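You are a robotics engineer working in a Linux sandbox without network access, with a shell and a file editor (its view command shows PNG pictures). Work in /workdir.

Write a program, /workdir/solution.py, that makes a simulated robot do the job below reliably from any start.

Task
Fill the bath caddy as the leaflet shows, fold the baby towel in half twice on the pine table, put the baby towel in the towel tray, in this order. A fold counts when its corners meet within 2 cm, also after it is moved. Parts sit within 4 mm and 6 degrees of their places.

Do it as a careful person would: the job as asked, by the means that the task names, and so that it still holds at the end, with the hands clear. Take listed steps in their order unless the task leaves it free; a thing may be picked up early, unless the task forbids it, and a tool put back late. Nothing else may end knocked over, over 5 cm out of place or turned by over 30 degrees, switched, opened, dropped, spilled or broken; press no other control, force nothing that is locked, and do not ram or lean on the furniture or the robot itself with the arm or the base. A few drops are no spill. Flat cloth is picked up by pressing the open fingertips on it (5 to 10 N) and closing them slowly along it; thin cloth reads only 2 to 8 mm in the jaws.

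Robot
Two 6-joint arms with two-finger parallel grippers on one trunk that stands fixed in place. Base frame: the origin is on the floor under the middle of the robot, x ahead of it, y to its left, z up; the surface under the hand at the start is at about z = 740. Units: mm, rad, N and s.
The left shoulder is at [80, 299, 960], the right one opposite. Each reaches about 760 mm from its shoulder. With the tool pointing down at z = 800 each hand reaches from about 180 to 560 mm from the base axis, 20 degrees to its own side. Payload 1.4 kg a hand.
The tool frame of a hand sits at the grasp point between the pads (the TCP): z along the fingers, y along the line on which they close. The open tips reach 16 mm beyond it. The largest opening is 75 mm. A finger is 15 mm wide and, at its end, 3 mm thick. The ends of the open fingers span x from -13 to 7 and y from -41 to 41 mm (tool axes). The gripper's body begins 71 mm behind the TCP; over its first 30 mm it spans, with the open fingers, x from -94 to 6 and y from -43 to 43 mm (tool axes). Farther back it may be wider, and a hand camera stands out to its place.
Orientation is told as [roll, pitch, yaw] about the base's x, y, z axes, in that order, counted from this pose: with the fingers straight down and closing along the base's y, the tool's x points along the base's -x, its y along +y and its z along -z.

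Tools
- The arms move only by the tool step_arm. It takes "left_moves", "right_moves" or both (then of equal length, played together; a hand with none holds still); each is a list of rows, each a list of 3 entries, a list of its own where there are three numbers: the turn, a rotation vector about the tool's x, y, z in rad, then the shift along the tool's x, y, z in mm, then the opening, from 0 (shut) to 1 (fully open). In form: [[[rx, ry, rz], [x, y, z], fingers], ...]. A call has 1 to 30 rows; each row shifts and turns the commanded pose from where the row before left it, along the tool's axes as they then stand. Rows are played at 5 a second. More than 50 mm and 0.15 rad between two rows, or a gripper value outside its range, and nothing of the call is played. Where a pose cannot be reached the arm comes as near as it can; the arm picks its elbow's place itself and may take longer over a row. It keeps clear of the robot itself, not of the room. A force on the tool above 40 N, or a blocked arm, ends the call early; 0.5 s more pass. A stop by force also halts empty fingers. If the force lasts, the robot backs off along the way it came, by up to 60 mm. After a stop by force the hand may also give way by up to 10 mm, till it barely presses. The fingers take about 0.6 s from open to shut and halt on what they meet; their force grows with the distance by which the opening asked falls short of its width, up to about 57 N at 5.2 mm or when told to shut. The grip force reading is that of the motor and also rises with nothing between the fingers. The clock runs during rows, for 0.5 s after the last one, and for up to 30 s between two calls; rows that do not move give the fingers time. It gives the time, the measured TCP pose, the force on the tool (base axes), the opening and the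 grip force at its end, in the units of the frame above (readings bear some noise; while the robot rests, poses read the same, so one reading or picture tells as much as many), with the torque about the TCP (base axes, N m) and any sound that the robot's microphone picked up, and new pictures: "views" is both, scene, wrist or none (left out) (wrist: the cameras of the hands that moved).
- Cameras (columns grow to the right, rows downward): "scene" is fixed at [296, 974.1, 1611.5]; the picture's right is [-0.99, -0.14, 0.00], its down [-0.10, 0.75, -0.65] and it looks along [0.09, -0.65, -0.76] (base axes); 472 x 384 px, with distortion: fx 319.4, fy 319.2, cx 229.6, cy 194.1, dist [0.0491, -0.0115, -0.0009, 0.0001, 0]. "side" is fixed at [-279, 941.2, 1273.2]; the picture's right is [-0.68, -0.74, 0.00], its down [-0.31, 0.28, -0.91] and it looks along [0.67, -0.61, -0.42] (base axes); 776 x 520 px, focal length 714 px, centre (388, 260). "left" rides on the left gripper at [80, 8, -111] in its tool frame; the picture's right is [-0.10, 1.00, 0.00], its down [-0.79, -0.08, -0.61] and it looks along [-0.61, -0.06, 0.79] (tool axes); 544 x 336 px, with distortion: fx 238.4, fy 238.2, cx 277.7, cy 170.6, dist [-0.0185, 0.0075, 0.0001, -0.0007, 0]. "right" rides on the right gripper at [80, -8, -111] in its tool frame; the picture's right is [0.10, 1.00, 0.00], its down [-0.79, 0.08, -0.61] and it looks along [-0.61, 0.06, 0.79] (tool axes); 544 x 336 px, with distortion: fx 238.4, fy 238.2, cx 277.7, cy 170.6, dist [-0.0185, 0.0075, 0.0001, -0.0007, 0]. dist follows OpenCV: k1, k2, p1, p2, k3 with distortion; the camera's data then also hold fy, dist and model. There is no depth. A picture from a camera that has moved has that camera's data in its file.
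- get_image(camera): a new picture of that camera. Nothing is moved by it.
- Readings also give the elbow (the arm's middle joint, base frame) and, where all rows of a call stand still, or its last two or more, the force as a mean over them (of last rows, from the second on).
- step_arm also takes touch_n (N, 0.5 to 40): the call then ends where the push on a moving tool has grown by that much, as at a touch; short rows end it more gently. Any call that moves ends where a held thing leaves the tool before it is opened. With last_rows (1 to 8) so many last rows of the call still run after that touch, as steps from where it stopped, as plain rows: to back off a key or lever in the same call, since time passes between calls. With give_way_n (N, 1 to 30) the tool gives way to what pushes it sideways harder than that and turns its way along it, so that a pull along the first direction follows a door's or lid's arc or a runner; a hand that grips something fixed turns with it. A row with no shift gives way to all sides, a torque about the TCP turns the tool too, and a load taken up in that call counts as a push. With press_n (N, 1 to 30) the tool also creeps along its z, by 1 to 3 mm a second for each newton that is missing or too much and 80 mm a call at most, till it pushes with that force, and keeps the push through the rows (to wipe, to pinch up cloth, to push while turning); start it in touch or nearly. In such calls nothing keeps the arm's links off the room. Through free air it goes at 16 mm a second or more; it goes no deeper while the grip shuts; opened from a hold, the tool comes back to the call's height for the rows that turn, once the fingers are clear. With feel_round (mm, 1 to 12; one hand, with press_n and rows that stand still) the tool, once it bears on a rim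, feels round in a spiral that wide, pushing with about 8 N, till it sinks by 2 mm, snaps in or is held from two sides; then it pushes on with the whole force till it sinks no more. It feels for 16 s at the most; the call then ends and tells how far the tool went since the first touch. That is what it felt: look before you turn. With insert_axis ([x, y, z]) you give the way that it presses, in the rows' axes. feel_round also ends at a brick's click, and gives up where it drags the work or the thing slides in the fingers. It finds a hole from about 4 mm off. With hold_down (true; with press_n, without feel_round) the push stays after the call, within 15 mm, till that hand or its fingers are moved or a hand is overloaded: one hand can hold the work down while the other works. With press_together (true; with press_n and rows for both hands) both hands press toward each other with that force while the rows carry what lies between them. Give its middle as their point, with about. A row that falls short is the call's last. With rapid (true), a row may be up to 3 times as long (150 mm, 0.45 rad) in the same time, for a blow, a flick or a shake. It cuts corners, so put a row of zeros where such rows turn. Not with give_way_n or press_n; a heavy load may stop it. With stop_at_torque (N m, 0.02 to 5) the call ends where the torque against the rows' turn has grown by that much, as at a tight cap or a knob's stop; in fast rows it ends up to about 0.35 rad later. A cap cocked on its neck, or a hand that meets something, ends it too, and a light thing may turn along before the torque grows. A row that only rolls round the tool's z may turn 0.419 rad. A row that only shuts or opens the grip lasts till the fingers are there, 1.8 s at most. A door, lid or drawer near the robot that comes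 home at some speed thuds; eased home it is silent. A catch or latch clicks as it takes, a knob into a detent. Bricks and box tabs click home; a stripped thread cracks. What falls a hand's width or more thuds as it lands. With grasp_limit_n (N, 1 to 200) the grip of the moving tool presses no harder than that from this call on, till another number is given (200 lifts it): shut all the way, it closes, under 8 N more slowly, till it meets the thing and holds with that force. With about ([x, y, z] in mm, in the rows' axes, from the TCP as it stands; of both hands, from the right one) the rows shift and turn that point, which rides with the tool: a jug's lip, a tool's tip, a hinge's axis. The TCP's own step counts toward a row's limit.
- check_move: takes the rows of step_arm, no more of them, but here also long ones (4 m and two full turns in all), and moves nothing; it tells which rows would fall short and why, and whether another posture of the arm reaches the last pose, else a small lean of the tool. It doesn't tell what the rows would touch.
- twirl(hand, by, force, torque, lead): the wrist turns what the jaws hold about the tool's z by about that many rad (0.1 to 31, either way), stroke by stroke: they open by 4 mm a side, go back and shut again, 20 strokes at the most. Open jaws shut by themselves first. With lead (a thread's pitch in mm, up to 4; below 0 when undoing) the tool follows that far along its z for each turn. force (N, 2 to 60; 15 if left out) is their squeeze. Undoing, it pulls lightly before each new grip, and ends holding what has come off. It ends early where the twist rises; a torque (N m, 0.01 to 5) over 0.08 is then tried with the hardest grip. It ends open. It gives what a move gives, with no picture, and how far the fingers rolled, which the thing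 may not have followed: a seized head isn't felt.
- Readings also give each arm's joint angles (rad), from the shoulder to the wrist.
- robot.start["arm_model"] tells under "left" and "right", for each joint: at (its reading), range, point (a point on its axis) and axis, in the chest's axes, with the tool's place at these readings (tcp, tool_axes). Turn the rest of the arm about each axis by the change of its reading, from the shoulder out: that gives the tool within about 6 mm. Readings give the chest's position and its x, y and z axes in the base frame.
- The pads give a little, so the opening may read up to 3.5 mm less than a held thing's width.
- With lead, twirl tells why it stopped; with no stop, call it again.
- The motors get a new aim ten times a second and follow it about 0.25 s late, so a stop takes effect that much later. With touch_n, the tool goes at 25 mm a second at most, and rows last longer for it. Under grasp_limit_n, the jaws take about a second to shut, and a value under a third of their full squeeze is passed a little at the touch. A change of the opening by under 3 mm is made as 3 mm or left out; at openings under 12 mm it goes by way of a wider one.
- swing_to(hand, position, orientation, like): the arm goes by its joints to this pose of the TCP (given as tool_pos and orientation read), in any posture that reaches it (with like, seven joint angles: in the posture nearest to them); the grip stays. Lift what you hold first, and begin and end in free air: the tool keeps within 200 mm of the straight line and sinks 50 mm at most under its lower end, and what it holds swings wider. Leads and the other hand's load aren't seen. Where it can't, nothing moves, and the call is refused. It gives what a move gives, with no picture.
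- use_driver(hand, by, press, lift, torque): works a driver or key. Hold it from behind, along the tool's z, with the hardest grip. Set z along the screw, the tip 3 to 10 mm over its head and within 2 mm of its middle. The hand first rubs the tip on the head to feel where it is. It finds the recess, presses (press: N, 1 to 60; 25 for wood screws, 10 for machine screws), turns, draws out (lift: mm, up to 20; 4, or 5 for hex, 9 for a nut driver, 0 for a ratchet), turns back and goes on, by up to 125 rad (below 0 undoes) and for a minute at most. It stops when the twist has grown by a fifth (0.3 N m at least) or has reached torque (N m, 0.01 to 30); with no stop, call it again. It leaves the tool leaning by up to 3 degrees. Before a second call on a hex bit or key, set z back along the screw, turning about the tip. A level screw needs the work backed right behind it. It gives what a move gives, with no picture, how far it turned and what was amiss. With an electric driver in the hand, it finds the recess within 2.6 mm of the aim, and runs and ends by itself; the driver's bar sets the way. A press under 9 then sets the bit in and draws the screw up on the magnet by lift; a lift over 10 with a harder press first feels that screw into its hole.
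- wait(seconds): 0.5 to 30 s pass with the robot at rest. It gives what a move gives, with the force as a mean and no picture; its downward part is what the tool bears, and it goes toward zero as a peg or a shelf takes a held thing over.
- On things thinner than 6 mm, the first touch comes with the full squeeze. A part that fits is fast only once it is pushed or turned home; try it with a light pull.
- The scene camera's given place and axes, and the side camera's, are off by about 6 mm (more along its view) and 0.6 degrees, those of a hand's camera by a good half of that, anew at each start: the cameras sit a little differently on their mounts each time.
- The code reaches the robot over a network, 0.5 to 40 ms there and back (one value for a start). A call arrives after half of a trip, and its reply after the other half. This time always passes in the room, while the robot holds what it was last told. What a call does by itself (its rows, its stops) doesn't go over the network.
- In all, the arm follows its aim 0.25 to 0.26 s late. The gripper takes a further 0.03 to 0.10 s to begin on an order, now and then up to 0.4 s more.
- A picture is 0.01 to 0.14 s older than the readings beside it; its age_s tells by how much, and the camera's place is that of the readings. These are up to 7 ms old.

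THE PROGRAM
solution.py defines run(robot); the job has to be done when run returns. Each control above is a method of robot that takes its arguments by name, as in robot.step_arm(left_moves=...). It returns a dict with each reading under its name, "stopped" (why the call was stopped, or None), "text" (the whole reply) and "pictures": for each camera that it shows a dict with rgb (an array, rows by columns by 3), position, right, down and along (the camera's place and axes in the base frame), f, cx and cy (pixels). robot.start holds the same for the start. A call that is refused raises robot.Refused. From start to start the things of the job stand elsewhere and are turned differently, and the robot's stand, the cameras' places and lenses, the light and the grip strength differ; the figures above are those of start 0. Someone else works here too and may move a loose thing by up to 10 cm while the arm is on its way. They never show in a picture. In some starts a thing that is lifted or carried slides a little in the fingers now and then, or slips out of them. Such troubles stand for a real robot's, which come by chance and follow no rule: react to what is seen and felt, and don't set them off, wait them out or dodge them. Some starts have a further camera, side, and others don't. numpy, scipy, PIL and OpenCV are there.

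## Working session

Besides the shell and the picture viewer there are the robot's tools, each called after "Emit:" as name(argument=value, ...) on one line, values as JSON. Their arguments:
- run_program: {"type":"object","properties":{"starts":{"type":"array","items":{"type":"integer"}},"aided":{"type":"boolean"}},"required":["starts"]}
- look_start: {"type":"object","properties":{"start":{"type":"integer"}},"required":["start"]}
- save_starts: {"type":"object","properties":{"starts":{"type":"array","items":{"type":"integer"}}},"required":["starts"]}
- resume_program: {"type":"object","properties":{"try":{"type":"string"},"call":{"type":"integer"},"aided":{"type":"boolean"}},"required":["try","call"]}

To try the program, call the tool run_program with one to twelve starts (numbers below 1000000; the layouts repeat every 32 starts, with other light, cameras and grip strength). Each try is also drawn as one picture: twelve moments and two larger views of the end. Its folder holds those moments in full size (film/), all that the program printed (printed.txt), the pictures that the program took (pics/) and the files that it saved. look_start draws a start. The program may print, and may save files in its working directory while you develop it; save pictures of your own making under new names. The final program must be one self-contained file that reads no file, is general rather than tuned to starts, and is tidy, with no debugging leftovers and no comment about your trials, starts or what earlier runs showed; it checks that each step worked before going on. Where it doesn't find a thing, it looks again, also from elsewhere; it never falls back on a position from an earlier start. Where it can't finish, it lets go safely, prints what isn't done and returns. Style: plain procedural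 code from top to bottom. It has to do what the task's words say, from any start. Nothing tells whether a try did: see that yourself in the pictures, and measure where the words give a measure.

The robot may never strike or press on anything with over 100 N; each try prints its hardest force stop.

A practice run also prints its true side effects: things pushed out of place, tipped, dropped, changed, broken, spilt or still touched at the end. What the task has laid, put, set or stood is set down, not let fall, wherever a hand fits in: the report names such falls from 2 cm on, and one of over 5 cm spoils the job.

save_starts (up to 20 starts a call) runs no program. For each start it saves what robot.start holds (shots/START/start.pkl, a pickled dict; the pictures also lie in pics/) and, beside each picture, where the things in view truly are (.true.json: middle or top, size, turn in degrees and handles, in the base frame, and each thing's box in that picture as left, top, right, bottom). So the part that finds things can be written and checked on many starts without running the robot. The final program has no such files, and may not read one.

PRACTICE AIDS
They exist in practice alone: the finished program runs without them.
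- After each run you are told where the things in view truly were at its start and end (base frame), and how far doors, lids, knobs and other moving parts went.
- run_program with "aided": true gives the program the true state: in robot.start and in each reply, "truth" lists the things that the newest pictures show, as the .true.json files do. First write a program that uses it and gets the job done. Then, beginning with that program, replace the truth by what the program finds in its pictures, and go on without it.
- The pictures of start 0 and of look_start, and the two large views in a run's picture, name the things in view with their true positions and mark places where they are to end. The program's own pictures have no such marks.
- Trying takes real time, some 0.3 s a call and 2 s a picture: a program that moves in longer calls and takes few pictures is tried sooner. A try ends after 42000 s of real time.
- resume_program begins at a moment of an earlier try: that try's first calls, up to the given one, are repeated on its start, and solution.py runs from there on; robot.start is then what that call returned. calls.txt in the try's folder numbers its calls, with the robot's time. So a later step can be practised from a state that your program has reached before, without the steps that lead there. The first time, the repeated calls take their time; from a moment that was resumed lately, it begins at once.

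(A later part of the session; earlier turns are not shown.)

```bash
cd /workdir && cat src/p7_towel.py
```

```text
# ---------------------------------------------------------- seeing the towel
# An edge's frame lies at its middle, with x into the cloth.

TOWEL_LENGTH, TOWEL_WIDTH = 338.0, 260.0
TOWEL_SHAPES = [(345, 260), (175, 266), (178, 138)]
TRAY_PARTS = [(block(228, 188, (0, 18, 4), (28, 18, 0)), "sky")]
TRAY_SOLID = (0, 0, 114, 94, 18, 0, 28)


def with_tray(world):
    return gather(bodies(world) + [(world.tray, [TRAY_SOLID])])


def patch_box(views, colour, height):
    """The frame and the size of the least rectangle round the largest patch of a colour on a level, or None."""
    centre = np.array([450.0, -50.0])
    charts = [from_above(view, colour_map(view, colour), centre, (800, 1200), TABLE + height, 2.0) for view in views]
    share = sum(chart * seen for chart, seen in charts) / (sum(seen for _, seen in charts) + 0.01)
    rims = cv2.findContours(cv2.morphologyEx(np.uint8(share > 0.4), cv2.MORPH_OPEN, np.ones((3, 3))), cv2.RETR_EXTERNAL, cv2.CHAIN_APPROX_NONE)[0]
    rims = [rim for rim in rims if cv2.contourArea(rim) > 2000]
    if not rims:
        return None
    rim = max(rims, key=cv2.contourArea)
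    R = rot_z(wrap(np.radians(cv2.minAreaRect(rim)[2]), np.pi / 2))
    points = (centre + 2 * rim[:, 0] - np.array(share.shape[::-1]) + 1) @ R[:2, :2]
    return (R @ np.r_[(points.min(0) + points.max(0)) / 2, TABLE], R), np.ptp(points, axis=0) + 2


def edge_of(frame, size, quarter, height):
    """An edge of a rectangle and its half length: the near, right, far or left one for quarter 0 to 3."""
    R = frame[1] @ rot_z(quarter * np.pi / 2)
    return (frame[0] - R[:, 0] * size[quarter % 2] / 2 + height * UP, R), size[1 - quarter % 2] / 2


def cloth_ends(view, spots, outward, search, screens):
    """How far out from each spot the picture shows the cloth to end, and where it shows that plainly."""
    offsets = np.arange(-search - 6, search + 6.01, 0.5)
    points = spots[:, None] + offsets[:, None] * outward
    pixels = project(view, points).reshape(*points.shape[:2], 2)
    seen = in_sight(view, pixels) & ~screened(view.p, points.reshape(-1, 3), screens).reshape(points.shape[:2])
    cloth, unseen = np.cumsum(sample(colour_map(view, "purple"), pixels), 1), np.cumsum(~seen, 1)
    drop = (2 * cloth[:, 12:-12] - cloth[:, :-24] - cloth[:, 24:]) / 12 * (unseen[:, 24:] == unseen[:, :-24])
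    return offsets[12 + drop.argmax(1)], drop.max(1) > 0.6


def see_edge(views, edge, half, screens, search=35):
    """An edge of the towel and its half length, as pictures show it and the two edges beside it; None if they don't."""
    for reach in (search, 12):
        lines = [(np.array([[0, y, 0] for y in np.linspace(15 - half, half - 15, 24)]), np.array([-1, 0, 0]))]
        lines += [(np.array([[x, side * half, 0] for x in range(15, 100, 7)]), np.array([0, side, 0])) for side in (1, -1)]
        rows = []
        for (spots, outward), view in product(lines, views):
            found, plain = cloth_ends(view, placed(spots, edge), edge[1] @ outward, reach, screens)
            rows += [[*outward[:2], abs(outward[1]), np.cross(spot, outward)[2] * 1e-3, gap] for spot, gap in zip(spots[plain], found[plain])]
        rows = np.reshape(rows, (-1, 5))
        if (rows[:, 2] == 0).sum() < 6 or (rows[:, 2] == 1).sum() < 4:
            return None
        step = robust_step(rows[:, :4], -rows[:, 4], reach / 6, np.diag(1 / np.square([40, 40, 5, 100])), np.zeros(4))[0]
        edge, half = compose(edge, (np.r_[step[:2], 0], rot_z(step[3] * 1e-3))), half + step[2]
    return edge, half


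def corner_offset(view, edge, side, screens):
    """How far the corner on one side of a long edge lies from where that edge has it, by one picture alone."""
    lines = [([[0, side * y, 0] for y in range(55, 121, 5)], [-1, 0, 0]), ([[x, side * TOWEL_WIDTH / 2, 0] for x in range(7, 50, 3)], [0, side, 0])]
    ends = [(edge[1] @ outward, *cloth_ends(view, placed(np.array(spots, float), edge), edge[1] @ outward, 14, screens)) for spots, outward in lines]
    return sum((outward * np.median(found[plain]) for outward, found, plain in ends if plain.sum() > 3), np.zeros(3))


def hover_at(arm, world, point):
    """Go to high above a point, with the camera on the table ahead."""
    lean = np.interp(np.linalg.norm(point[:2] - shoulder(arm)[:2]), [260, 390, 450, 510], [-0.08, 0.14, 0.28, 0.48])
    R = rot_z(heading(arm, point)) @ rot_y(-lean) @ tool_axes(-heading(arm, point))
    follow((arm, travel(arm, world, lifted(arm, (np.r_[point[:2], TABLE], R), 250))), rest=2)


def view_table(arm, world, place):
    hover_at(arm, world, np.array(place, float))
    return look(arm)


def see_towel(world):
    """The towel's outline in pictures from both hands, and how often that shows it to be folded (None: crumpled)."""
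    views = []
    for places in ([(250, 270), (250, -160)], [(390, 200), (390, -90)], [(300, 420), (330, -330)]):
        views += [view_table(arm, world, place) for arm, place in zip(world.arms, places)]
        box = patch_box(views, "purple", 8)
        if box and len(views) > 2:
            folds = [k for k, shape in enumerate(TOWEL_SHAPES) if np.abs(box[1] - shape).max() < 28]
            return Record(views=views, frame=box[0], size=box[1], folds=folds[0] if folds else None)
    raise Trouble("the towel was not found")


def towel_edge(world, towel, quarter):
    height = (3, 7, 14)[towel.folds]
    found = see_edge(towel.views, *edge_of(*patch_box(towel.views, "purple", height), quarter, height), with_tray(world))
    if found is None:
        raise Trouble("the towel's edge was not seen")
    return found


def tray_in(view, world):
    """Find the tray in a picture, where it was or where its colour is. Its frame has x along its long sides."""
    guesses = [world.tray] if world.tray else []
    box = patch_box([view], "sky", 28)
    if box and np.abs(np.sort(box[1])[::-1] - np.multiply(TRAY_SOLID[2:4], 2)).max() < 20:
        (p, R), size = box
        guesses.append((p, rot_z(wrap(yaw_of(R) + (size[0] < size[1]) * np.pi / 2, np.pi))))
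    fits = [fit_outline([view], TRAY_PARTS, pose, freedom(pose, [10, 10, 3], [10, 10, 60]), None, (12, 8, 5, 3, 2, 2)) for pose in guesses]
    (p, R), share, count = max(fits, key=lambda fit: fit[1] * fit[2], default=((None, None), 0, 0))
    if share < 0.55 or count < 60:
        return None
    world.tray = levelled((np.r_[p[:2], TABLE], R))
    return world.tray


def see_tray(arm, world):
    for place in [(330, -250), (400, -330), (400, -150), (270, -400), (480, -280)]:
        tray = tray_in(view_table(arm, world, place), world)
        if tray:
            return tray
    raise Trouble("the towel tray was not found")


# --------------------------------------------------------- handling the towel
# An edge is taken between one finger on the cloth and one on the table beside it.
# The hand is placed by a point of its own, most often the pinch between the tips.

PINCH = np.array([1.0, 0.0, 12.0])
TILTS = np.arange(-0.7, 0.71, 0.05)


def cloth_pose(arm, solids, point, inward, sense, scoop, aside, opening=None):
    """The tool's pose for a pinch at a point, with the jaws closing along inward, and how awkward it is. The tips tilt
    to the left by aside, and inward as nearly by scoop as reach and solids allow. With an opening, the inner tip
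    is over the point and the lower one on the table."""
    across = np.cross(UP, inward)
    upright = rot(aside * inward) @ tool_axes(np.arctan2(sense * across[1], sense * across[0]))
    best = Record(cost=np.inf, pose=None)
    for dislike, ahead in sorted((16 * (ahead - scoop) ** 2, ahead) for ahead in ([scoop] if opening else TILTS)):
        if dislike > best.cost:
            break
        R = rot(-ahead * across) @ upright
        p = point - R @ PINCH
        if opening:
            tips = [R @ [1, side * (opening / 2 + 1.5), 16] for side in (-sense, sense)]
            p = np.r_[(point - tips[0])[:2], TABLE + 1 - min(tips[0][2], tips[1][2])]
        q = motors_for(arm, p, R)
        if slack(q) > 0.06:
            body = arm_spheres(arm, q, hand_spheres(opening) if opening else PALM)
            gap = min(clearance(body, solids), lowest(body[-len(PALM) - 3:]) - TABLE - 15)
            cost = dislike + (max(1.05 - elbow_bend(arm, q), 0) / 0.3) ** 2 + max(2 - gap, 0) ** 2
            best = Record(cost=cost, pose=(p, R)) if cost < best.cost else best
    return best


def beside(world, arm, pose, margin=40):
    """The solids in the way of one arm while the other holds a pose, if any."""
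    spheres = [] if pose is None else arm_spheres(arm, motors_for(arm, *pose), PALM) + [0, 0, 0, margin]
    return gather(bodies(world) + [((np.array([x, y, z]), np.eye(3)), [(0, 0, r, r, r, -r, r)]) for x, y, z, r in spheres])


def glide(arms, paths, step=18.0, **options):
    """Take each arm's pinch straight through the poses of its path, all arms in step."""
    ways, postures = [[tool_pose(arm), *path] for arm, path in zip(arms, paths)], [[] for _ in arms]
    for k in range(1, len(ways[0])):
        count = max(len(line(arm, way[k - 1], way[k], step, PINCH)) for arm, way in zip(arms, ways))
        for arm, way, run in zip(arms, ways, postures):
            run += line(arm, way[k - 1], way[k], step, PINCH, count)
    reply = follow(*zip(arms, postures), **options)
    gaps = [compose(invert(path[-1]), tool_pose(arm)) for arm, path in zip(arms, paths)]
    if any(np.linalg.norm(p) + 150 * np.linalg.norm(rot_vector(R)) > 45 for p, R in gaps):
        for arm in arms:
            regain_command(arm, reply)
        raise Trouble("the arms fell short of their goal")


def set_jaws(arms, opening):
    """Go to an opening at once. A halt because the cloth moves in the jaws does no harm."""
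    for _ in range(2):
        try:
            return play([(arm, [arm.command] * 2, [opening / 75] * 2) for arm in arms], grasp_limit_n=200)
        except Trouble as trouble:
            print("While working the jaws: %s" % trouble)


def hover_over(arms, world, poses, opening):
    """Bring the open hands over poses; two hands come from the sides."""
    for arm, (p, R) in list(zip(arms, poses))[::-1]:
        arm.grip = opening / 75
        wide = lifted(arm, (p + [10, 50 * arm.side, 0], R), 140) if len(arms) > 1 else lifted(arm, (p, R), 70)
        follow((arm, travel(arm, world, wide)), rest=2)
    if len(arms) > 1:
        glide(arms, [[lifted(arm, pose, height) for height in (130, 70)] for arm, pose in zip(arms, poses)], step=25, rest=2)


def press_on(arms, poses, depth, inside=np.zeros(3)):
    """From above, press the fingertips on the cloth. Gives the poses that the hands then strive for.
    Close to the tray they come down further inside, and make room by going outward."""
    stops = [(inside, 45), (inside, 19), (0, 19), (0, 10)] if inside.any() else [(0, 10)]
    glide(arms, [[lifted(arm, (p + aside, R), height) for aside, height in stops] for arm, (p, R) in zip(arms, poses)], step=10, learn=0.6)
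    pressed = [(p - depth * (UP + 0.3 * rot_z(heading(arm, p))[:, 0]), R) for arm, (p, R) in zip(arms, poses)]
    try:
        glide(arms, [[pose] for pose in pressed], step=6, learn=0)
    except Trouble as trouble:
        print("While pressing on the towel: %s" % trouble)
        pressed = [((p + pose[0]) / 2, R) for (p, R), pose in zip(pressed, poses)]
        glide(arms, [[pose] for pose in pressed], step=6, learn=0)
    if any(miss(arm, *pose, PINCH)[2] < -12 for arm, pose in zip(arms, poses)):
        raise Trouble("a finger came down on something")
    return pressed


def shut_from_outside(arm, pose, way, opening):
    """Shut the jaws while the hand goes a way inward, so that the inner finger doesn't drag the top layer."""
    commands = with_leads(arm, line(arm, pose, (pose[0] + way, pose[1]), 1, count=4))[0]
    grips = [width / 75 * (width > 12) for width in np.linspace(opening, 0, 5)[1:]]
    try:
        play([(arm, commands + commands[-1:], grips + [0])], grasp_limit_n=200)
    except Trouble as trouble:
        print("While working the jaws: %s" % trouble)
        set_jaws([arm], 0)


def release(arms, opening):
    """Let the cloth go and rise from it."""
    set_jaws(arms, opening)
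    for height, step in ((30, 10), (50, 25)):
        glide(arms, [[lifted(arm, tool_pose(arm), height)] for arm in arms], step=step, learn=0)


def hand_poses(world, hold, frame, knot):
    """The poses of the holding hands at a knot (x, y, height, scoop) of a frame whose x points into the cloth
    as it lay, and their cost. At height 0 the open fingers stand on the cloth."""
    (x, y, height, scoop), poses, cost = knot, [], 0
    for arm, aside, offset in zip(hold.arms, hold.asides, hold.offsets):
        point = np.r_[(placed(np.array([x, y + arm.side * (hold.taut if height else hold.apart) / 2, 0]), frame) + offset)[:2], TABLE + height]
        way = cloth_pose(arm, beside(world, hold.arms[0], poses[0] if poses else None), point, frame[1][:, 0], 1 if poses else -1,
                         scoop, aside, None if height else hold.opening)
        poses, cost = poses + [way.pose], cost + way.cost
    return poses, cost


def reachable_poses(world, hold, frame, knot):
    poses, cost = hand_poses(world, hold, frame, knot)
    if np.isinf(cost + hold.cost):
        raise Trouble("the towel is out of reach")
    return poses


def plan_hold(world, arms, grip, stops):
    """A grip with its arms, its cost, and for each arm the sideways tilt that best suits all stops (frame, knot).
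    That tilt stays the same till the release, or the hand would twist the cloth."""
    hold = Record(**vars(grip), arms=arms, asides=[], offsets=[np.zeros(3)] * len(arms), cost=np.inf)
    for count, arm in enumerate(arms):
        chosen, hold.cost = hold.asides[:count], np.inf
        for dislike, aside in sorted((grip.upright * (aside + arm.side * grip.splay) ** 2, aside) for aside in TILTS):
            if dislike < hold.cost:
                trial = Record(**{**vars(hold), "asides": chosen + [aside]})
                cost = dislike + sum(hand_poses(world, trial, *stop)[1] for stop in stops)
                hold.cost, hold.asides = min((hold.cost, hold.asides), (cost, trial.asides))
        if np.isinf(hold.cost):
            break
    return hold


def stand_back(world, busy):
    for arm in world.arms:
        if all(arm is not other for other in busy):
            hover_at(arm, world, shoulder(arm) + [190, 60 * arm.side, 0])


def take_edge(world, hold, found):
    """Look at an edge of the towel from close by and grip it. Gives its frame."""
    stand_back(world, hold.arms)
    hover_over(hold.arms, world, reachable_poses(world, hold, found[0], hold.start), hold.opening)
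    views = [look(arm) for arm in hold.arms]
    close = see_edge(views, *found, with_tray(world), 20)
    if close is None or np.linalg.norm(close[0][0] - found[0][0]) > 15:
        raise Trouble("the towel is not where it was")
    if hold.apart:
        hold.offsets = [corner_offset(view, close[0], arm.side, with_tray(world)) for arm, view in zip(hold.arms, views)]
    else:
        tray_in(views[0], world)
    poses, inward = reachable_poses(world, hold, close[0], hold.start), close[0][1][:, 0]
    fingers = finger_spheres(hold.opening)
    gap = clearance(np.c_[placed(fingers[:, :3], poses[-1]), fingers[:, 3]], gather([(world.tray, [TRAY_SOLID])]))
    pressed = press_on(hold.arms, poses, hold.depth, np.clip(8 - gap, 0, 24) * inward)
    if hold.advance:
        shut_from_outside(hold.arms[0], pressed[0], hold.advance * (inward - 0.2 * UP), hold.opening)
    else:
        set_jaws(hold.arms, 0)
    if any(not hold.least < arm.width < hold.least + 9 for arm in hold.arms):
        raise Trouble("the towel's edge was not caught")
    return close[0]


def carry(world, hold, frame, knots):
    """Take the held edge through knots of a frame. Gives the level way by which each hand stays behind the last one."""
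    paths = list(zip(*(reachable_poses(world, hold, frame, knot) for knot in knots)))
    glide(hold.arms, paths, learn=0)
    if any(arm.width < 0.6 * hold.least for arm in hold.arms):
        raise Trouble("the towel slipped out of the fingers")
    return np.array([miss(arm, *path[-1], PINCH) for arm, path in zip(hold.arms, paths)]) * [1, 1, 0]


# ---------------------------------------------------------- folding the towel
# The first fold leaves the top layer a little to the left, because the second
# fold takes more cloth from its outer layer than from its inner one.

SINGLE = Record(opening=36.0, start=(24, 0, 0, 0.1), depth=9.0, advance=0, least=1.2, upright=12, splay=0.15, apart=237.0, taut=253.0)
DOUBLE = Record(opening=44.0, start=(34, 0, 0, 0.4), depth=9.0, advance=17, least=3.0, upright=50, splay=0, apart=0, taut=0)
FOURFOLD = Record(opening=56.0, start=(38, 0, 0, 0.3), depth=9.0, advance=20, least=6.0, upright=20, splay=0, apart=0, taut=0)
OPEN_TIPS = Record(opening=70.0, upright=20, splay=0, apart=0, taut=0)
FINGER_ROOM = 50.0
STAGGER = 12.5
HEM = 27.0
SHORTFALL = 7.5
SQUARED = -51.0
CLEAR_OF_TRUNK = 230.0


def slide_out(world, towel, distance):
    """Press the open fingertips on the flat towel's far end and draw it away from the robot."""
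    frame = compose(towel.frame, (np.array([towel.size[0] / 2 - 75, 18, 0]), rot_z(np.pi / 2)))
    ends = [(frame, (0, 0, 0, 0)), ((frame[0] + [distance, 0, 0], frame[1]), (0, 0, 0, 0))]
    flat = Record(**{**vars(SINGLE), "apart": 0.0, "splay": 0.0})
    hold = min((plan_hold(world, [arm], flat, ends) for arm in world.arms), key=lambda hold: hold.cost)
    start, end = (reachable_poses(world, hold, *stop) for stop in ends)
    stand_back(world, hold.arms)
    hover_over(hold.arms, world, start, hold.opening)
    press_on(hold.arms, start, 6)
    glide(hold.arms, [[(end[0][0] - 6 * UP, end[0][1])]], step=8, learn=0)
    release(hold.arms, hold.opening)


def room_for(frame, solids, xs, y):
    """The least gap between the solids and a line on the table, along a frame's x."""
    return clearance(np.c_[placed(np.array([[x, y, 5] for x in xs], float), frame), np.zeros(len(xs))], solids)


def free_place(world, nearest):
    """A frame for the first fold's line, close to the nearest one possible, with room for the cloth and for a finger at its right."""
    solids = with_tray(world)
    rims = [(range(-20, 180, 10), 130 + STAGGER, 14), (range(-20, 180, 10), -130, 10), (range(65, 110, 10), -130, FINGER_ROOM)]

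    def crowding(shift):
        frame = compose(nearest, (np.r_[shift, 0], np.eye(3)))
        lacks = [max(wanted - room_for(frame, solids, xs, y), 0) for xs, y, wanted in rims]
        return np.square(lacks) @ [1, 1, 0.15] + np.square(shift) @ [0.02, 0.01]
    return compose(nearest, (np.r_[min(product(range(0, 71, 10), range(-60, 61, 3)), key=crowding), 0], np.eye(3)))


def turned_back(frame):
    return frame[0], frame[1] @ rot_z(np.pi)


def ease_tray_aside(world, distance):
    """Make room beside the towel: the fingertips draw the tray a little to the right by its wall."""
    arm, world.eased = world.arms[1], True
    frame = turned_back(see_tray(arm, world))
    stops = [(frame, (0, y, 21, 0)) for y in (60, 84 + distance, 70 + distance)]
    hold = plan_hold(world, [arm], OPEN_TIPS, stops)
    poses = [reachable_poses(world, hold, *stop)[0] for stop in stops]
    hover_over([arm], world, poses[:1], hold.opening)
    seen = tray_in(look(arm), world)
    if seen and np.linalg.norm(seen[0] - frame[0]) > 10:
        world.eased = False
        raise Trouble("the tray is not where it was")
    glide([arm], [poses], step=8, learn=0)
    release([arm], hold.opening)
    see_tray(arm, world)


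def fold_away(world, towel):
    """The first fold: both hands take the near edge, draw the towel flat and lay that edge on the far one."""
    found = towel_edge(world, towel, 0)
    p, R = found[0]
    slant = SINGLE.apart / 2 * abs(R[1, 0])
    if p[0] - slant < CLEAR_OF_TRUNK:
        return slide_out(world, towel, CLEAR_OF_TRUNK + 25 - p[0] + slant)
    fold = free_place(world, (np.r_[(p + (np.clip(p[0] - 15, 270, 310) + slant - p[0]) * R[:, 0])[:2], TABLE], R))
    room = room_for(fold, with_tray(world), range(65, 110, 10), -130)
    if room < FINGER_ROOM - 3 and not world.eased:
        return ease_tray_aside(world, min(FINGER_ROOM + 20 - room, 32))
    far = compose(fold, (np.array([TOWEL_LENGTH / 2, 0, 3]), np.eye(3)))
    draw = [(max(CLEAR_OF_TRUNK + slant - fold[0][0], -65), 0, 25, 0), (-65, 0, 166, 0)]
    lay = [(x, STAGGER, height, 0) for x, height in ((-169, 158), (-72, 88), (-HEM - 1, 43))]
    hold = plan_hold(world, world.arms, SINGLE, [(found[0], SINGLE.start), (fold, draw[0]), (fold, draw[1]), (far, lay[-1])])
    edge = take_edge(world, hold, found)
    held = np.mean([placed(placed(PINCH, tool_pose(arm)), invert(edge))[0] for arm in hold.arms])
    carry(world, hold, edge, [(held, 0, 20, 0.05)])
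    carry(world, hold, fold, draw)
    seen = see_edge([look(arm) for arm in hold.arms], turned_back(far), TOWEL_WIDTH / 2, with_tray(world), 45)
    far = turned_back(seen[0]) if seen else far
    behind = carry(world, hold, far, lay[:2])
    behind[:, 1] = behind[:, 1].mean()
    hold.offsets = behind + [corner_offset(look(arm), turned_back(far), -arm.side, with_tray(world)) for arm in hold.arms]
    carry(world, hold, far, lay[2:])
    release(hold.arms, 52)


def fold_aside(world, towel):
    """The second fold: one hand takes the middle of the right edge and lays it on the left one.
    The hand has to stay upright for that, so the right one may first draw the towel its way."""
    edge, half = found = towel_edge(world, towel, 1)
    solids, ways = with_tray(world), []
    room = room_for((edge[0], edge[1] @ rot_z(np.pi / 2)), solids, range(-30, 31, 10), 0)
    grip = Record(**{**vars(DOUBLE), "start": (34, 0, 0, np.interp(room, [22, 38], [0.1, 0.4]))})
    for arm, draw in [(world.arms[0], 0)] + [(world.arms[1], draw) for draw in range(0, 151, 30)]:
        left = compose(edge, (np.array([TOWEL_WIDTH + STAGGER - draw, 0, 0]), np.eye(3)))
        if draw and room_for((left[0], left[1] @ rot_z(np.pi / 2)), solids, range(-90, 91, 10), TOWEL_WIDTH / 2 + 6) < 38:
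            break
        hold = plan_hold(world, [arm], grip, [(edge, grip.start), (left, (-HEM, 0, 52, -0.15))])
        ways.append((hold.cost + (draw / 150) ** 2, hold, draw, left))
    _, hold, draw, left = min(ways, key=lambda way: way[0])
    carry(world, hold, take_edge(world, hold, found), [(22, 0, 16, 0.35), (96 - draw - min(draw, 40), 0, 105, 0), (125 - draw, 0, 118, 0)])
    longer = 0
    for search, x, height in ((45, -60, 90), (14, -HEM, 52)):
        seen = see_edge([look(hold.arms[0])], turned_back(left), half, solids, search)
        left, longer = (turned_back(seen[0]), np.clip(seen[1] - half, -6, 6)) if seen else (left, longer)
        scoop = reachable_poses(world, hold, left, (-HEM, 0, 52, -0.15))[0][1][:, 2] @ left[1][:, 0]
        hold.offsets = carry(world, hold, left, [(x + 20 * scoop, -longer - SHORTFALL, height, -0.15)])
    release(hold.arms, 52)


def put_in_tray(world, towel):
    """Take the folded towel by its back and draw it over the rim into the tray."""
    arm, across = world.arms[1], (np.zeros(3), rot_z(np.pi / 2))
    tray, found = compose(see_tray(arm, world), across), towel_edge(world, towel, 1)
    way = [(150, 0, 70, 0.3), (100, 0, 80, 0.3), (40, 0, 76, 0.3), (-25, 0, 52, 0.3), (-62, 0, 24, 0.2)]
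    hold = plan_hold(world, [arm], FOURFOLD, [(found[0], FOURFOLD.start), (tray, way[0]), (tray, way[-1])])
    carry(world, hold, take_edge(world, hold, found), [(-15, 0, 22, 0.3)])
    carry(world, hold, tray, way[:2])
    seen = tray_in(look(arm), world)
    carry(world, hold, compose(seen, across) if seen else tray, way[2:])
    release([arm], arm.width + 22)


def see_in_tray(arm, world):
    """From above, how far to the left of the tray's middle the towel's back lies; None if the towel isn't in there."""
    arm.grip = 0.0
    view = view_table(arm, world, (world.tray[0] - 65 * rot_z(heading(arm, world.tray[0]))[:, 0])[:2])
    tray, box = tray_in(view, world), patch_box([view], "purple", 22)
    if tray is None or box is None or np.abs(placed(box[0][0], invert(tray))[:2] / [40, 45]).max() > 1:
        return None
    y = placed(box[0][0], invert(tray))[1] - 66
    found, plain = cloth_ends(view, placed(np.array([[x, y, 18] for x in range(-10, 61, 5)]), tray), -tray[1][:, 1], 25, None)
    return y - (np.median(found[plain]) if plain.any() else 0)


def stroke_top(arm, world, back, height):
    """The top layer falls behind on its way over the rim. Stroke it forward, with the layers under it against the tray's wall."""
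    frame = compose(world.tray, (np.zeros(3), rot_z(np.pi / 2)))
    knots = [(x, -25, height, 0) for x in (back + 9, SQUARED + 28)]
    hold = plan_hold(world, [arm], FOURFOLD, [(frame, knot) for knot in knots])
    first, last = (reachable_poses(world, hold, frame, knot)[0] for knot in knots)
    hover_over([arm], world, [first], 0)
    glide([arm], [[lifted(arm, first, 16)]], step=10, learn=0.6)
    glide([arm], [[first]], step=4, learn=0)
    glide([arm], [[last]], step=5, learn=0)
    release([arm], 0)


def square_up(arm, world):
    """Tell whether the towel lies in the tray, and bring its layers together there."""
    for height in (24, 21, 18):
        back = see_in_tray(arm, world)
        if back is None or back > SQUARED:
            return back is not None
        stroke_top(arm, world, back, height)
    return see_in_tray(arm, world) is not None


def let_towel_go(world):
    """After a mishap, lower whatever is still held of the towel, let go and get clear."""
    low = [arm for arm in world.arms if tool_pose(arm)[0][2] < OVER_ALL + 60]
    holding = [arm for arm in low if holds(arm)]
    try:
        if holding:
            glide(holding, [[(np.r_[p[:2], min(p[2], TABLE + 55)], R)] for p, R in map(tool_pose, holding)], learn=0)
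    except Trouble as trouble:
        print("While lowering the towel: %s" % trouble)
    try:
        if low:
            release(low, 44)
    except Trouble as trouble:
        print("While getting clear: %s" % trouble)


def fold_and_put_away(world):
    """Look how far the towel has got and do the next step, till it lies folded in the tray."""
    see_tray(world.arms[1], world)
    for attempt in range(12):
        towel = see_towel(world)
        away = np.linalg.norm(towel.frame[0] - world.tray[0]) > 50
        if away and towel.folds is None:
            raise Trouble("the towel lies crumpled")
        try:
            if away:
                world.folds = towel.folds
                (fold_away, fold_aside, put_in_tray)[towel.folds](world, towel)
            if world.folds == 2 and square_up(world.arms[1], world):
                return
        except Trouble as trouble:
            print("While handling the towel: %s" % trouble)
            let_towel_go(world)
    raise Trouble("the towel could not be brought any further")
```

```bash
cd /workdir && cat dev/tail_t.py dev/tail_all.py && cd tmp && python3 ts.py 116 && cat ts.py
```

```text
def run(robot):
    robot=Counted(robot);G.robot=robot;L,Rt,cad=setup(robot);robot.arms=[L,Rt];robot.cap=450
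    world=robot.extra=true_world(robot,cad);world.arms=[L,Rt];world.folds=0;world.eased=False
    try: fold_and_put_away(world)
    except Exception: P(traceback.format_exc()[-400:])
    except Cap: P('Error: CAP')

def _begin(world): G.robot.arms=world.arms;G.robot.extra=world
spy('calibrate_arms',None,_begin)
def _filled(*a):
    G.truth=G.robot.get_image(camera='scene').get('truth',[])
    for t in G.robot.extra.things: P('END',t.name,t.placed,in_caddy_true(t))
spy('fill_caddy',_filled)
_run=run
def run(robot):
    robot=G.robot=Counted(robot);robot.cap=1500
    try: _run(robot)
    except Exception: P(traceback.format_exc()[-600:])
    except Cap: P('Error: CAP')
    robot.cap=1e9;P('OVER',robot.n)
64 L(-9 11)R(5 16) | r3.9 (-8 10)(-4 8)(-9 -2) =13 | r8.4 (-9 3)(-2 2)(1 -16) =21 | j (-9 1)(-2 2)(3 -11) =17
66 L(-5 8)R(13 16) | r4.1 (-4 8)(-6 10)(-19 2) =19 | r8.1 (-4 3)(-6 9)(-5 -9) =18 | j (-3 0)(-6 1)(-6 -7)z28 =9
67 L(-5 16)R(11 19) | r3.7 (-5 14)(4 11)(-7 5) =15 | r8.1 (-5 9)(5 9)(0 -6) =16 | j (-6 4)(4 6)(2 -6) =13
73 L(-3 10)R(5 16) | r4.4 (-3 8)(-5 9)(-8 -1) =10 | r8.3 (-4 6)(-3 10)(-3 -6) =16 | j (-4 5)(-2 5)(-2 -8) =13
74 L(-6 10)R(5 15) | l5.5 (-6 9)(-1 5)(-5 -5) =14 | r7.6 (-8 6)(-4 3)(-4 -15) =21 | j (-7 1)(-4 1)(-2 -12) =13
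76 L(-8 11)R(5 24) | l5.2 (-7 11)(-2 -4)(-7 -5) =16 | r8.1 (-9 11)(-2 -7)(0 -14) =26 | j (-10 3)(0 -5)(3 -11) =18
80 L(-2 5)R(6 16) | r3.8 (-1 5)(-3 5)(-7 -8) =14 | r8.3 (-3 1)(1 -8)(4 -24) =26 | j (-3 2)(2 -2)(7 -14) =18
81 L(-8 6)R(4 10) | r6.5 (-7 6)(-9 4)(-9 -9) =15 | r9.9 (-6 1)(-6 3)(-2 -11) =15 | j (-7 1)(-7 2)(-1 -7) =11
82 L(-8 13)R(7 18) | l4.7 (-9 11)(-2 7)(-8 -2) =14 | r7.4 (-4 5)(3 4)(3 -14) =20 | j (-6 4)(1 5)(6 -13) =21
86 L(-10 12)R(7 18) | r3.8 (-10 12)(2 8)(-7 4) =16 | r8.4 (-9 10)(5 8)(7 -10) =26 | j (-9 4)(4 5)(8 -7) =21
89 L(3 12)R(20 22) | r4.7 (2 11)(19 -14)(2 -15) =30 | r9.0 (0 11)(20 -15)(12 -27) =40 | j (-1 4)(21 -6)(15 -19) =29
95 L(-10 11)R(4 16) | r4.6 (-9 11)(3 -2)(-1 -8) =20 | r8.2 (-8 8)(6 -2)(7 -16) =28 | j (-9 6)(5 -2)(8 -16) =28
# ts.py RUN: one line per start, corners in the towel's own frame at each stage
import sys,re,glob,numpy as np
def f(v): return '(%d %d)'%tuple(np.round(v[:2]))
for run in sys.argv[1].split(','):
  for d in sorted(glob.glob('/workdir/runs/%s*'%run),key=lambda d:int(d.split('start')[-1])):
    stage=None;yaw=ty=0;grip='';rows=[];bad=[]
    for l in open(d+'/log.txt'):
        if l.startswith('STAGE'): stage=int(l.split()[1]);n=l.split()[2]
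        if l.startswith(' GRIP') and stage: m=re.search(r'\[(\S+)\] \[(\S+)\] (\w) s(\S+) d(\d*)',l);grip=m[3]+m[1]
        if l.startswith('TRAY ') and 'yaw' in l: ty=np.radians(float(re.search(r'yaw (\S+)',l)[1]))
        if l.startswith(('TROUBLE','MESS','Error','Trace','VARIANT','lib.','Trouble')): bad.append(l[:70].strip())
        if l.startswith('SNAP') and '[' in l and l.split()[1] in('fold1','fold2','tray','jog'):
            tag=l.split()[1];c=np.array(l[l.index('[')+1:l.index(']')].split(),float).reshape(4,3)
            if tag=='fold1': e=c[3]-c[2];yaw=np.arctan2(e[1],e[0])-np.pi/2
            a=ty if tag in('tray','jog') else yaw
            if tag=='jog': grip='j'
            r=(c-c[3])@np.array([[np.cos(a),-np.sin(a),0],[np.sin(a),np.cos(a),0],[0,0,1]])
            if tag=='fold1':
                if abs(r[0,0])<100: rows.append('L%sR%s'%(f(r[0]),f(r[1]-r[2])))
            else: rows.append('%s %s%s%s%s =%.0f'%(grip,f(r[0]),f(r[1]),f(r[2]),'z%d'%r[2,2] if r[2,2]>24 else '',max(np.linalg.norm((p-q)[:2]) for p in c for q in c)))
    print(d.split('start')[-1],' | '.join(rows),*bad[:3])
```

```bash
cd /workdir && cat src/p1_arm.py
```

```text
# ---------------------------------------------------------------- kinematics

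DOWNWARD = np.diag([-1.0, 1.0, -1.0])
WRIST_TO_TCP = np.array([44.0, 0.0, 166.3])
FOREARM = np.hypot(60.0, 245.0)
JOINT_LOW = np.array([-1.9, -1.535, 0.035, -1.535, -1.535, -2.059])
JOINT_HIGH = np.array([1.9, 2.059, 3.054, 1.535, 1.535, 2.059])


def rot_x(a):
    c, s = np.cos(a), np.sin(a)
    return np.array([[1, 0, 0], [0, c, -s], [0, s, c]])


def rot_y(a):
    c, s = np.cos(a), np.sin(a)
    return np.array([[c, 0, s], [0, 1, 0], [-s, 0, c]])


def rot_z(a):
    c, s = np.cos(a), np.sin(a)
    return np.array([[c, -s, 0], [s, c, 0], [0, 0, 1]])


def rot(vector):
    return cv2.Rodrigues(np.array(vector, float))[0]


def rot_vector(R):
    return Rotation.from_matrix(R).as_rotvec()


def unit(vector):
    return vector / np.linalg.norm(vector)


def wrap(a, period=2 * np.pi):
    return (a + period / 2) % period - period / 2


def yaw_of(R):
    return np.arctan2(R[1, 0], R[0, 0])


def compose(a, b):
    return a[0] + a[1] @ b[0], a[1] @ b[1]


def invert(pose):
    return -pose[1].T @ pose[0], pose[1].T


def placed(points, pose):
    return points @ pose[1].T + pose[0]


def tool_axes(yaw, lean=0.0):
    """Fingers closing level, across the direction yaw, with their tips leaning toward it."""
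    return rot_z(yaw) @ rot_y(-lean) @ DOWNWARD


def shoulder(arm):
    return np.array([60.0, 300.0 * arm.side, 960.0]) + arm.shift


def as_drawn(arm):
    """The arm without its calibration, as its readings have it."""
    return Record(side=arm.side, shift=np.zeros(3), tilt=np.eye(3))


def heading(arm, point):
    return np.arctan2(point[1] - 300.0 * arm.side, point[0] - 60.0)


def chain(arm, q):
    """The tool's pose, and a point on and the direction of each joint's axis."""
    base = arm.tilt @ rot_z(q[0])
    upper = base @ rot_y(q[1])
    fore = upper @ rot_y(q[2])
    hand = fore @ rot_y(q[3])
    R = hand @ rot_x(q[4]) @ rot_z(q[5])
    points = shoulder(arm) + np.cumsum(
        [np.zeros(3), base[:, 0] * 20, upper[:, 2] * 264, fore @ [-60, 0, 245], hand[:, 2] * 74, np.zeros(3)], 0)
    axes = np.array([base[:, 2], base[:, 1], base[:, 1], base[:, 1], hand[:, 0], R[:, 2]])
    return points[5] + R @ WRIST_TO_TCP, R, points, axes


def forward(arm, q):
    return chain(arm, q)[:2]


def inverse(arm, p, R):
    """Joint angles for a tool pose, or None beyond the arm's length."""
    w = (p - R @ WRIST_TO_TCP - shoulder(arm)) @ arm.tilt
    turn = np.arctan2(w[1], w[0])
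    M = rot_z(-turn) @ arm.tilt.T @ R
    pitch = np.arctan2(M[0, 2], M[2, 2]) % (2 * np.pi)
    N = rot_y(-pitch) @ M
    u, v = np.hypot(w[0], w[1]) - 20 - 74 * np.sin(pitch), w[2] - 74 * np.cos(pitch)
    c = (u * u + v * v - 264 ** 2 - FOREARM ** 2) / (2 * 264 * FOREARM)
    if abs(c) > 1:
        return None
    bend = np.arccos(c)
    q1 = np.arctan2(u, v) - np.arctan2(FOREARM * np.sin(bend), 264 + FOREARM * np.cos(bend))
    q2 = bend + np.arctan2(60, 245)
    return np.array([turn, q1, q2, pitch - q1 - q2, np.arctan2(-N[1, 2], N[2, 2]), np.arctan2(-N[0, 1], N[0, 0])])


def motors_for(arm, p, R):
    """Motor angles that bring the calibrated tool to a pose, or None."""
    q = inverse(arm, np.asarray(p, float), R)
    return None if q is None else q - arm.offsets


def slack(q):
    """How far a posture is from the ends of the joints and from the stretched elbow."""
    if q is None:
        return -1.0
    return min((q - JOINT_LOW).min(), (JOINT_HIGH - q).min(), (q[2] - 0.42) / 2)


def elbow_bend(arm, q):
    """The elbow's angle, less what a forward shift of the shoulder takes of it. Under about 1, the tool strays from its readings."""
    return 0.24 + np.arccos(min(np.cos(q[2] - 0.24) + max(arm.shift[0], 0) / 129, 1))


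def reaches(arm, p, R, margin=0.04):
    return slack(motors_for(arm, p, R)) > margin


# -------------------------------------------------------------------- motion
# A joint sticks until its command leads it by a certain angle. That lead is added
# to the commands, and trimmed from the readings wherever the arm stops in free air.

GEAR_PLAY = np.array([0.35, 0.06, 0.025, 0.06, 0.1, 0.12])
PLAY_ENDS = np.array([0.008, 0.04, 0.03, 0.03, 0.03, 0.03])
RUN_IN = np.array([[0.006, 0.008, 0.012, 0.012, 0.008, 0.01], [0.006, 0.026, 0.012, 0.012, 0.008, 0.01]])
STIFFNESS = np.array([80, 80, 80, 10, 10, 10]) * 1000.0
ROW_UNITS = np.repeat([np.radians(0.01), 0.1], 3)


def read_pose(reply, hand):
    R = Rotation.from_euler("xyz", reply[hand + "_orientation"]).as_matrix() @ DOWNWARD
    return np.array(reply[hand + "_tool_pos"], float), R


def take_readings(arm, reply):
    q = inverse(as_drawn(arm), *read_pose(reply, arm.hand))
    arm.q = arm.q if q is None else q
    arm.width = reply[arm.hand + "_gripper_width"]


def new_arm(robot, hand):
    arm = Record(robot=robot, hand=hand, side=1 if hand == "left" else -1, grip=1.0, q=None,
                 offsets=np.zeros(6), shift=np.zeros(3), tilt=np.eye(3), trim=np.zeros((2, 6)), remainder=np.zeros(6))
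    take_readings(arm, robot.start)
    arm.command = arm.q.copy()
    p, R = read_pose(robot.start, hand)
    view = view_of(robot.start["pictures"][hand])
    arm.mount = arm.given_mount = (R.T @ (view.p - p), R.T @ view.R)
    return arm


def gear_angles(arm):
    """The motor angles less the play that the motors' pull takes up."""
    return arm.q - GEAR_PLAY * np.clip(arm.command - arm.q, -PLAY_ENDS, PLAY_ENDS)


def tool_pose(arm):
    return forward(arm, gear_angles(arm) + arm.offsets)


def leads(arm, q):
    """The leads at which the joints begin to turn backward (row 0) and forward (row 1)."""
    reach = np.linalg.norm((chain(arm, q)[2][4] - shoulder(arm))[:2])
    band = np.array([6.5, 6 + 0.048 * reach, 16.5, 18, 16, 13]) * 1e-3
    middle = np.array([0, -4, 0, -1, 0, 0]) * 1e-3
    return np.array([middle - band, middle + band]) + arm.trim


def row_between(arm, a, b, grip):
    """The row from one joint command to another; what its rounding loses is carried over."""
    (pa, Ra), (pb, Rb) = forward(arm, a), forward(arm, b)
    wanted = np.r_[rot_vector(Ra.T @ Rb), Ra.T @ (pb - pa)] + arm.remainder
    row = np.round(wanted / ROW_UNITS) * ROW_UNITS
    arm.remainder = wanted - row
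    return [row[:3].tolist(), row[3:].tolist(), float(grip)]


def row_size(arm, a, b):
    """The way between two joint commands, as a share of the longest row."""
    (pa, Ra), (pb, Rb) = forward(arm, a), forward(arm, b)
    return max(np.linalg.norm(pb - pa) / 45, np.linalg.norm(rot_vector(Ra.T @ Rb)) / 0.135)


def regain_command(arm, reply):
    """Where the arm stopped or fell short, the command is unknown: set it to the pose that the arm has."""
    arm.command, arm.remainder = arm.q.copy(), np.zeros(6)
    try:
        take_readings(arm, arm.robot.swing_to(hand=arm.hand, position=reply[arm.hand + "_tool_pos"], like=reply[arm.hand + "_joint angles"],
                                              orientation=reply[arm.hand + "_orientation"]))
    except arm.robot.Refused:
        pass


def play(tracks, **options):
    """Send joint commands. A track is (arm, commands, openings); all are equally long."""
    arms = [track[0] for track in tracks]
    rows, sent = [], [[arm.command for arm in arms]]
    for k in range(len(tracks[0][1])):
        starts, goals = sent[-1], [np.clip(track[1][k], JOINT_LOW + 0.002, JOINT_HIGH - 0.002) for track in tracks]
        parts = 1
        while any(row_size(arm, a + (b - a) * n / parts, a + (b - a) * (n + 1) / parts) > 1
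                  for arm, a, b in zip(arms, starts, goals) for n in range(parts)):
            parts += 1
        for n in range(parts):
            sent.append([a + (b - a) * (n + 1) / parts for a, b in zip(starts, goals)])
            rows.append([row_between(arm, a, b, track[2][k]) for arm, a, b, track in zip(arms, sent[-2], sent[-1], tracks)])
    for first in range(0, len(rows), 30):
        last = min(first + 30, len(rows))
        moves = {arm.hand + "_moves": [row[i] for row in rows[first:last]] for i, arm in enumerate(arms)}
        try:
            reply = arms[0].robot.step_arm(**moves, **options)
        except arms[0].robot.Refused as refusal:
            raise Trouble("a move was refused: %s" % refusal)
        for i, arm in enumerate(arms):
            take_readings(arm, reply)
            arm.command, arm.grip = sent[last][i], rows[last - 1][i][2]
        if reply["stopped"]:
            for arm in arms:
                regain_command(arm, reply)
            raise Trouble(str(reply["stopped"]))
    return reply


def with_leads(arm, postures):
    """Commands that make the joints follow a list of postures, and each joint's last run in one direction."""
    lead, at, run, commands = arm.command - arm.q, arm.q.copy(), np.zeros(6), []
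    for q in postures:
        step = np.where(np.abs(q - at) > 0.0012, q - at, 0)
        backward, onward = leads(arm, q)
        lead = np.where(step > 0, onward, np.where(step < 0, backward, lead))
        run = np.where(run * step < 0, step, run + step)
        at = at + step
        commands.append(at + lead)
    return commands, run


def follow(*tracks, rest=1, learn=0.15, settle=0, **options):
    """Run (arm, postures) tracks together and come to rest; learn is 0 where the tool may touch something.
    Settling rows hardly move, and even out the scatter of the last step."""
    plans = [(arm, *with_leads(arm, postures)) for arm, postures in tracks]
    ends = [0.0005 * (k % 2) for k in range(1, settle + 1)] + [0] * rest
    reply = play([(arm, commands + [commands[-1] + end * np.sign(run) for end in ends], [arm.grip] * (len(commands) + len(ends)))
                  for arm, commands, run in plans], **options)
    for (arm, postures), (_, _, run) in zip(tracks, plans):
        for j in np.flatnonzero(np.abs(run) > 0.003):
            arm.trim[int(run[j] > 0), j] += learn * np.clip(postures[-1][j] - arm.q[j], -0.02, 0.02)
        arm.trim = arm.trim.clip(-0.03, 0.03)
        if learn and np.abs(postures[-1] - arm.q).max() > 0.05:
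            regain_command(arm, reply)
            arm.trim[:] = 0
    return reply


def line(arm, start, end, step, about=np.zeros(3), count=None):
    """Postures on the straight way between two tool poses; about is the tool's point that goes straight."""
    (pa, Ra), (pb, Rb) = start, end
    a, b = pa + Ra @ about, np.asarray(pb, float) + Rb @ about
    turn = rot_vector(Ra.T @ Rb)
    count = count or int(max(np.linalg.norm(b - a) / step, np.linalg.norm(turn) / (step * 0.004))) + 1
    postures = []
    for k in range(1, count + 1):
        R = Ra @ rot(turn * k / count)
        postures.append(motors_for(arm, a + (b - a) * k / count - R @ about, R))
    if min(slack(q) for q in postures) < -0.03:
        raise Trouble("a pose is out of reach")
    return postures


def run_in(arm, p, R, back, rows=4):
    """Postures that come to a pose from p + back so that every joint ends turning one known way."""
    goal, start = motors_for(arm, p, R), motors_for(arm, p + back, R)
    if goal is None or start is None:
        raise Trouble("a pose is out of reach")
    way = np.where(goal - start < -0.002, -1, 1)
    span = way * np.maximum(np.abs(goal - start), np.where(way > 0, RUN_IN[1], RUN_IN[0]))
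    return [goal - span * k / rows for k in (rows, *range(rows, -1, -1))]


def move(arm, p, R, back=None, within=2.0, tries=4, step=30.0, about=np.zeros(3)):
    """Go straight to a pose. With back, arrive from that offset, again and again till the tool's
    point about is within so many mm. Gives the error left."""
    p = np.asarray(p, float)
    if back is None:
        follow((arm, line(arm, tool_pose(arm), (p, R), step, about)))
    for attempt in range(0 if back is None else tries):
        way = line(arm, tool_pose(arm), (p + back, R), step, about)[:-1]
        follow((arm, way + run_in(arm, p, R, back)), learn=0.6 / (1 + 0.4 * attempt), settle=4)
        error = miss(arm, p, R, about)
        if np.linalg.norm(error - 0.6 * back * (error @ back) / (back @ back)) < within:
            break
        if attempt and np.linalg.norm(error) > 9:
            raise Trouble("the hand did not get to its goal")
    return miss(arm, p, R, about)


def miss(arm, p, R, about=np.zeros(3)):
    """The way from where the tool's point about is to where a pose puts it."""
    at, axes = tool_pose(arm)
    return p - at + (R - axes) @ about


def sink(arm, p, R, about, depth):
    """From a pose that was reached from above, go on down step by step till the tool bears on something.
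    Gives the way from that pose to where the tool's point about met it, or to the end."""
    before = motors_for(arm, p, R)
    lead, ways = arm.command - before, [-miss(arm, p, R, about)]
    drops = np.unique(np.minimum(np.cumsum([0, 3, 3, 3, 3] + [4] * 20), depth))
    for k in range(1, len(drops)):
        q = line(arm, (p, R), (p - drops[k] * UP, R), 0, count=1)[0]
        play([(arm, [q + lead + end * np.sign(q - before) for end in (0, 0.0005, 0, 0)], [arm.grip] * 4)])
        ways.append(-miss(arm, p, R, about))
        if k > 2 and ways[k - 2][2] - ways[k][2] < 0.45 * (drops[k] - drops[k - 2]):
            return np.r_[ways[k - 1][:2], ways[k][2]]
        before = q
    return ways[-1]


def push_with(arm, force):
    """Let a tool that bears on something push with a further force."""
    p, _, points, axes = chain(arm, arm.q + arm.offsets)
    more = np.cross(axes, p - points) @ force / STIFFNESS
    play([(arm, [arm.command + more * k / 3 for k in (1, 2, 3, 3)], [arm.grip] * 4)])


def joint_line(start, goal, step=0.09):
    count = int(np.abs(goal - start).max() / step) + 1
    return [start + (goal - start) * (k + 1) / count for k in range(count)]


def swing(arm, goal):
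    """Go by the joints to a posture."""
    follow((arm, joint_line(arm.q, goal)), rest=3, learn=0.15)


def set_fingers(arm, opening, rows=1, **options):
    """Go to an opening in mm, evenly over so many rows."""
    grips = np.linspace(min(arm.grip, max(arm.width, opening) / 75), opening / 75, rows + 1)[1:].clip(0, 1)
    return play([(arm, [arm.command] * (rows + 1), [*grips, grips[-1]])], **options)
```

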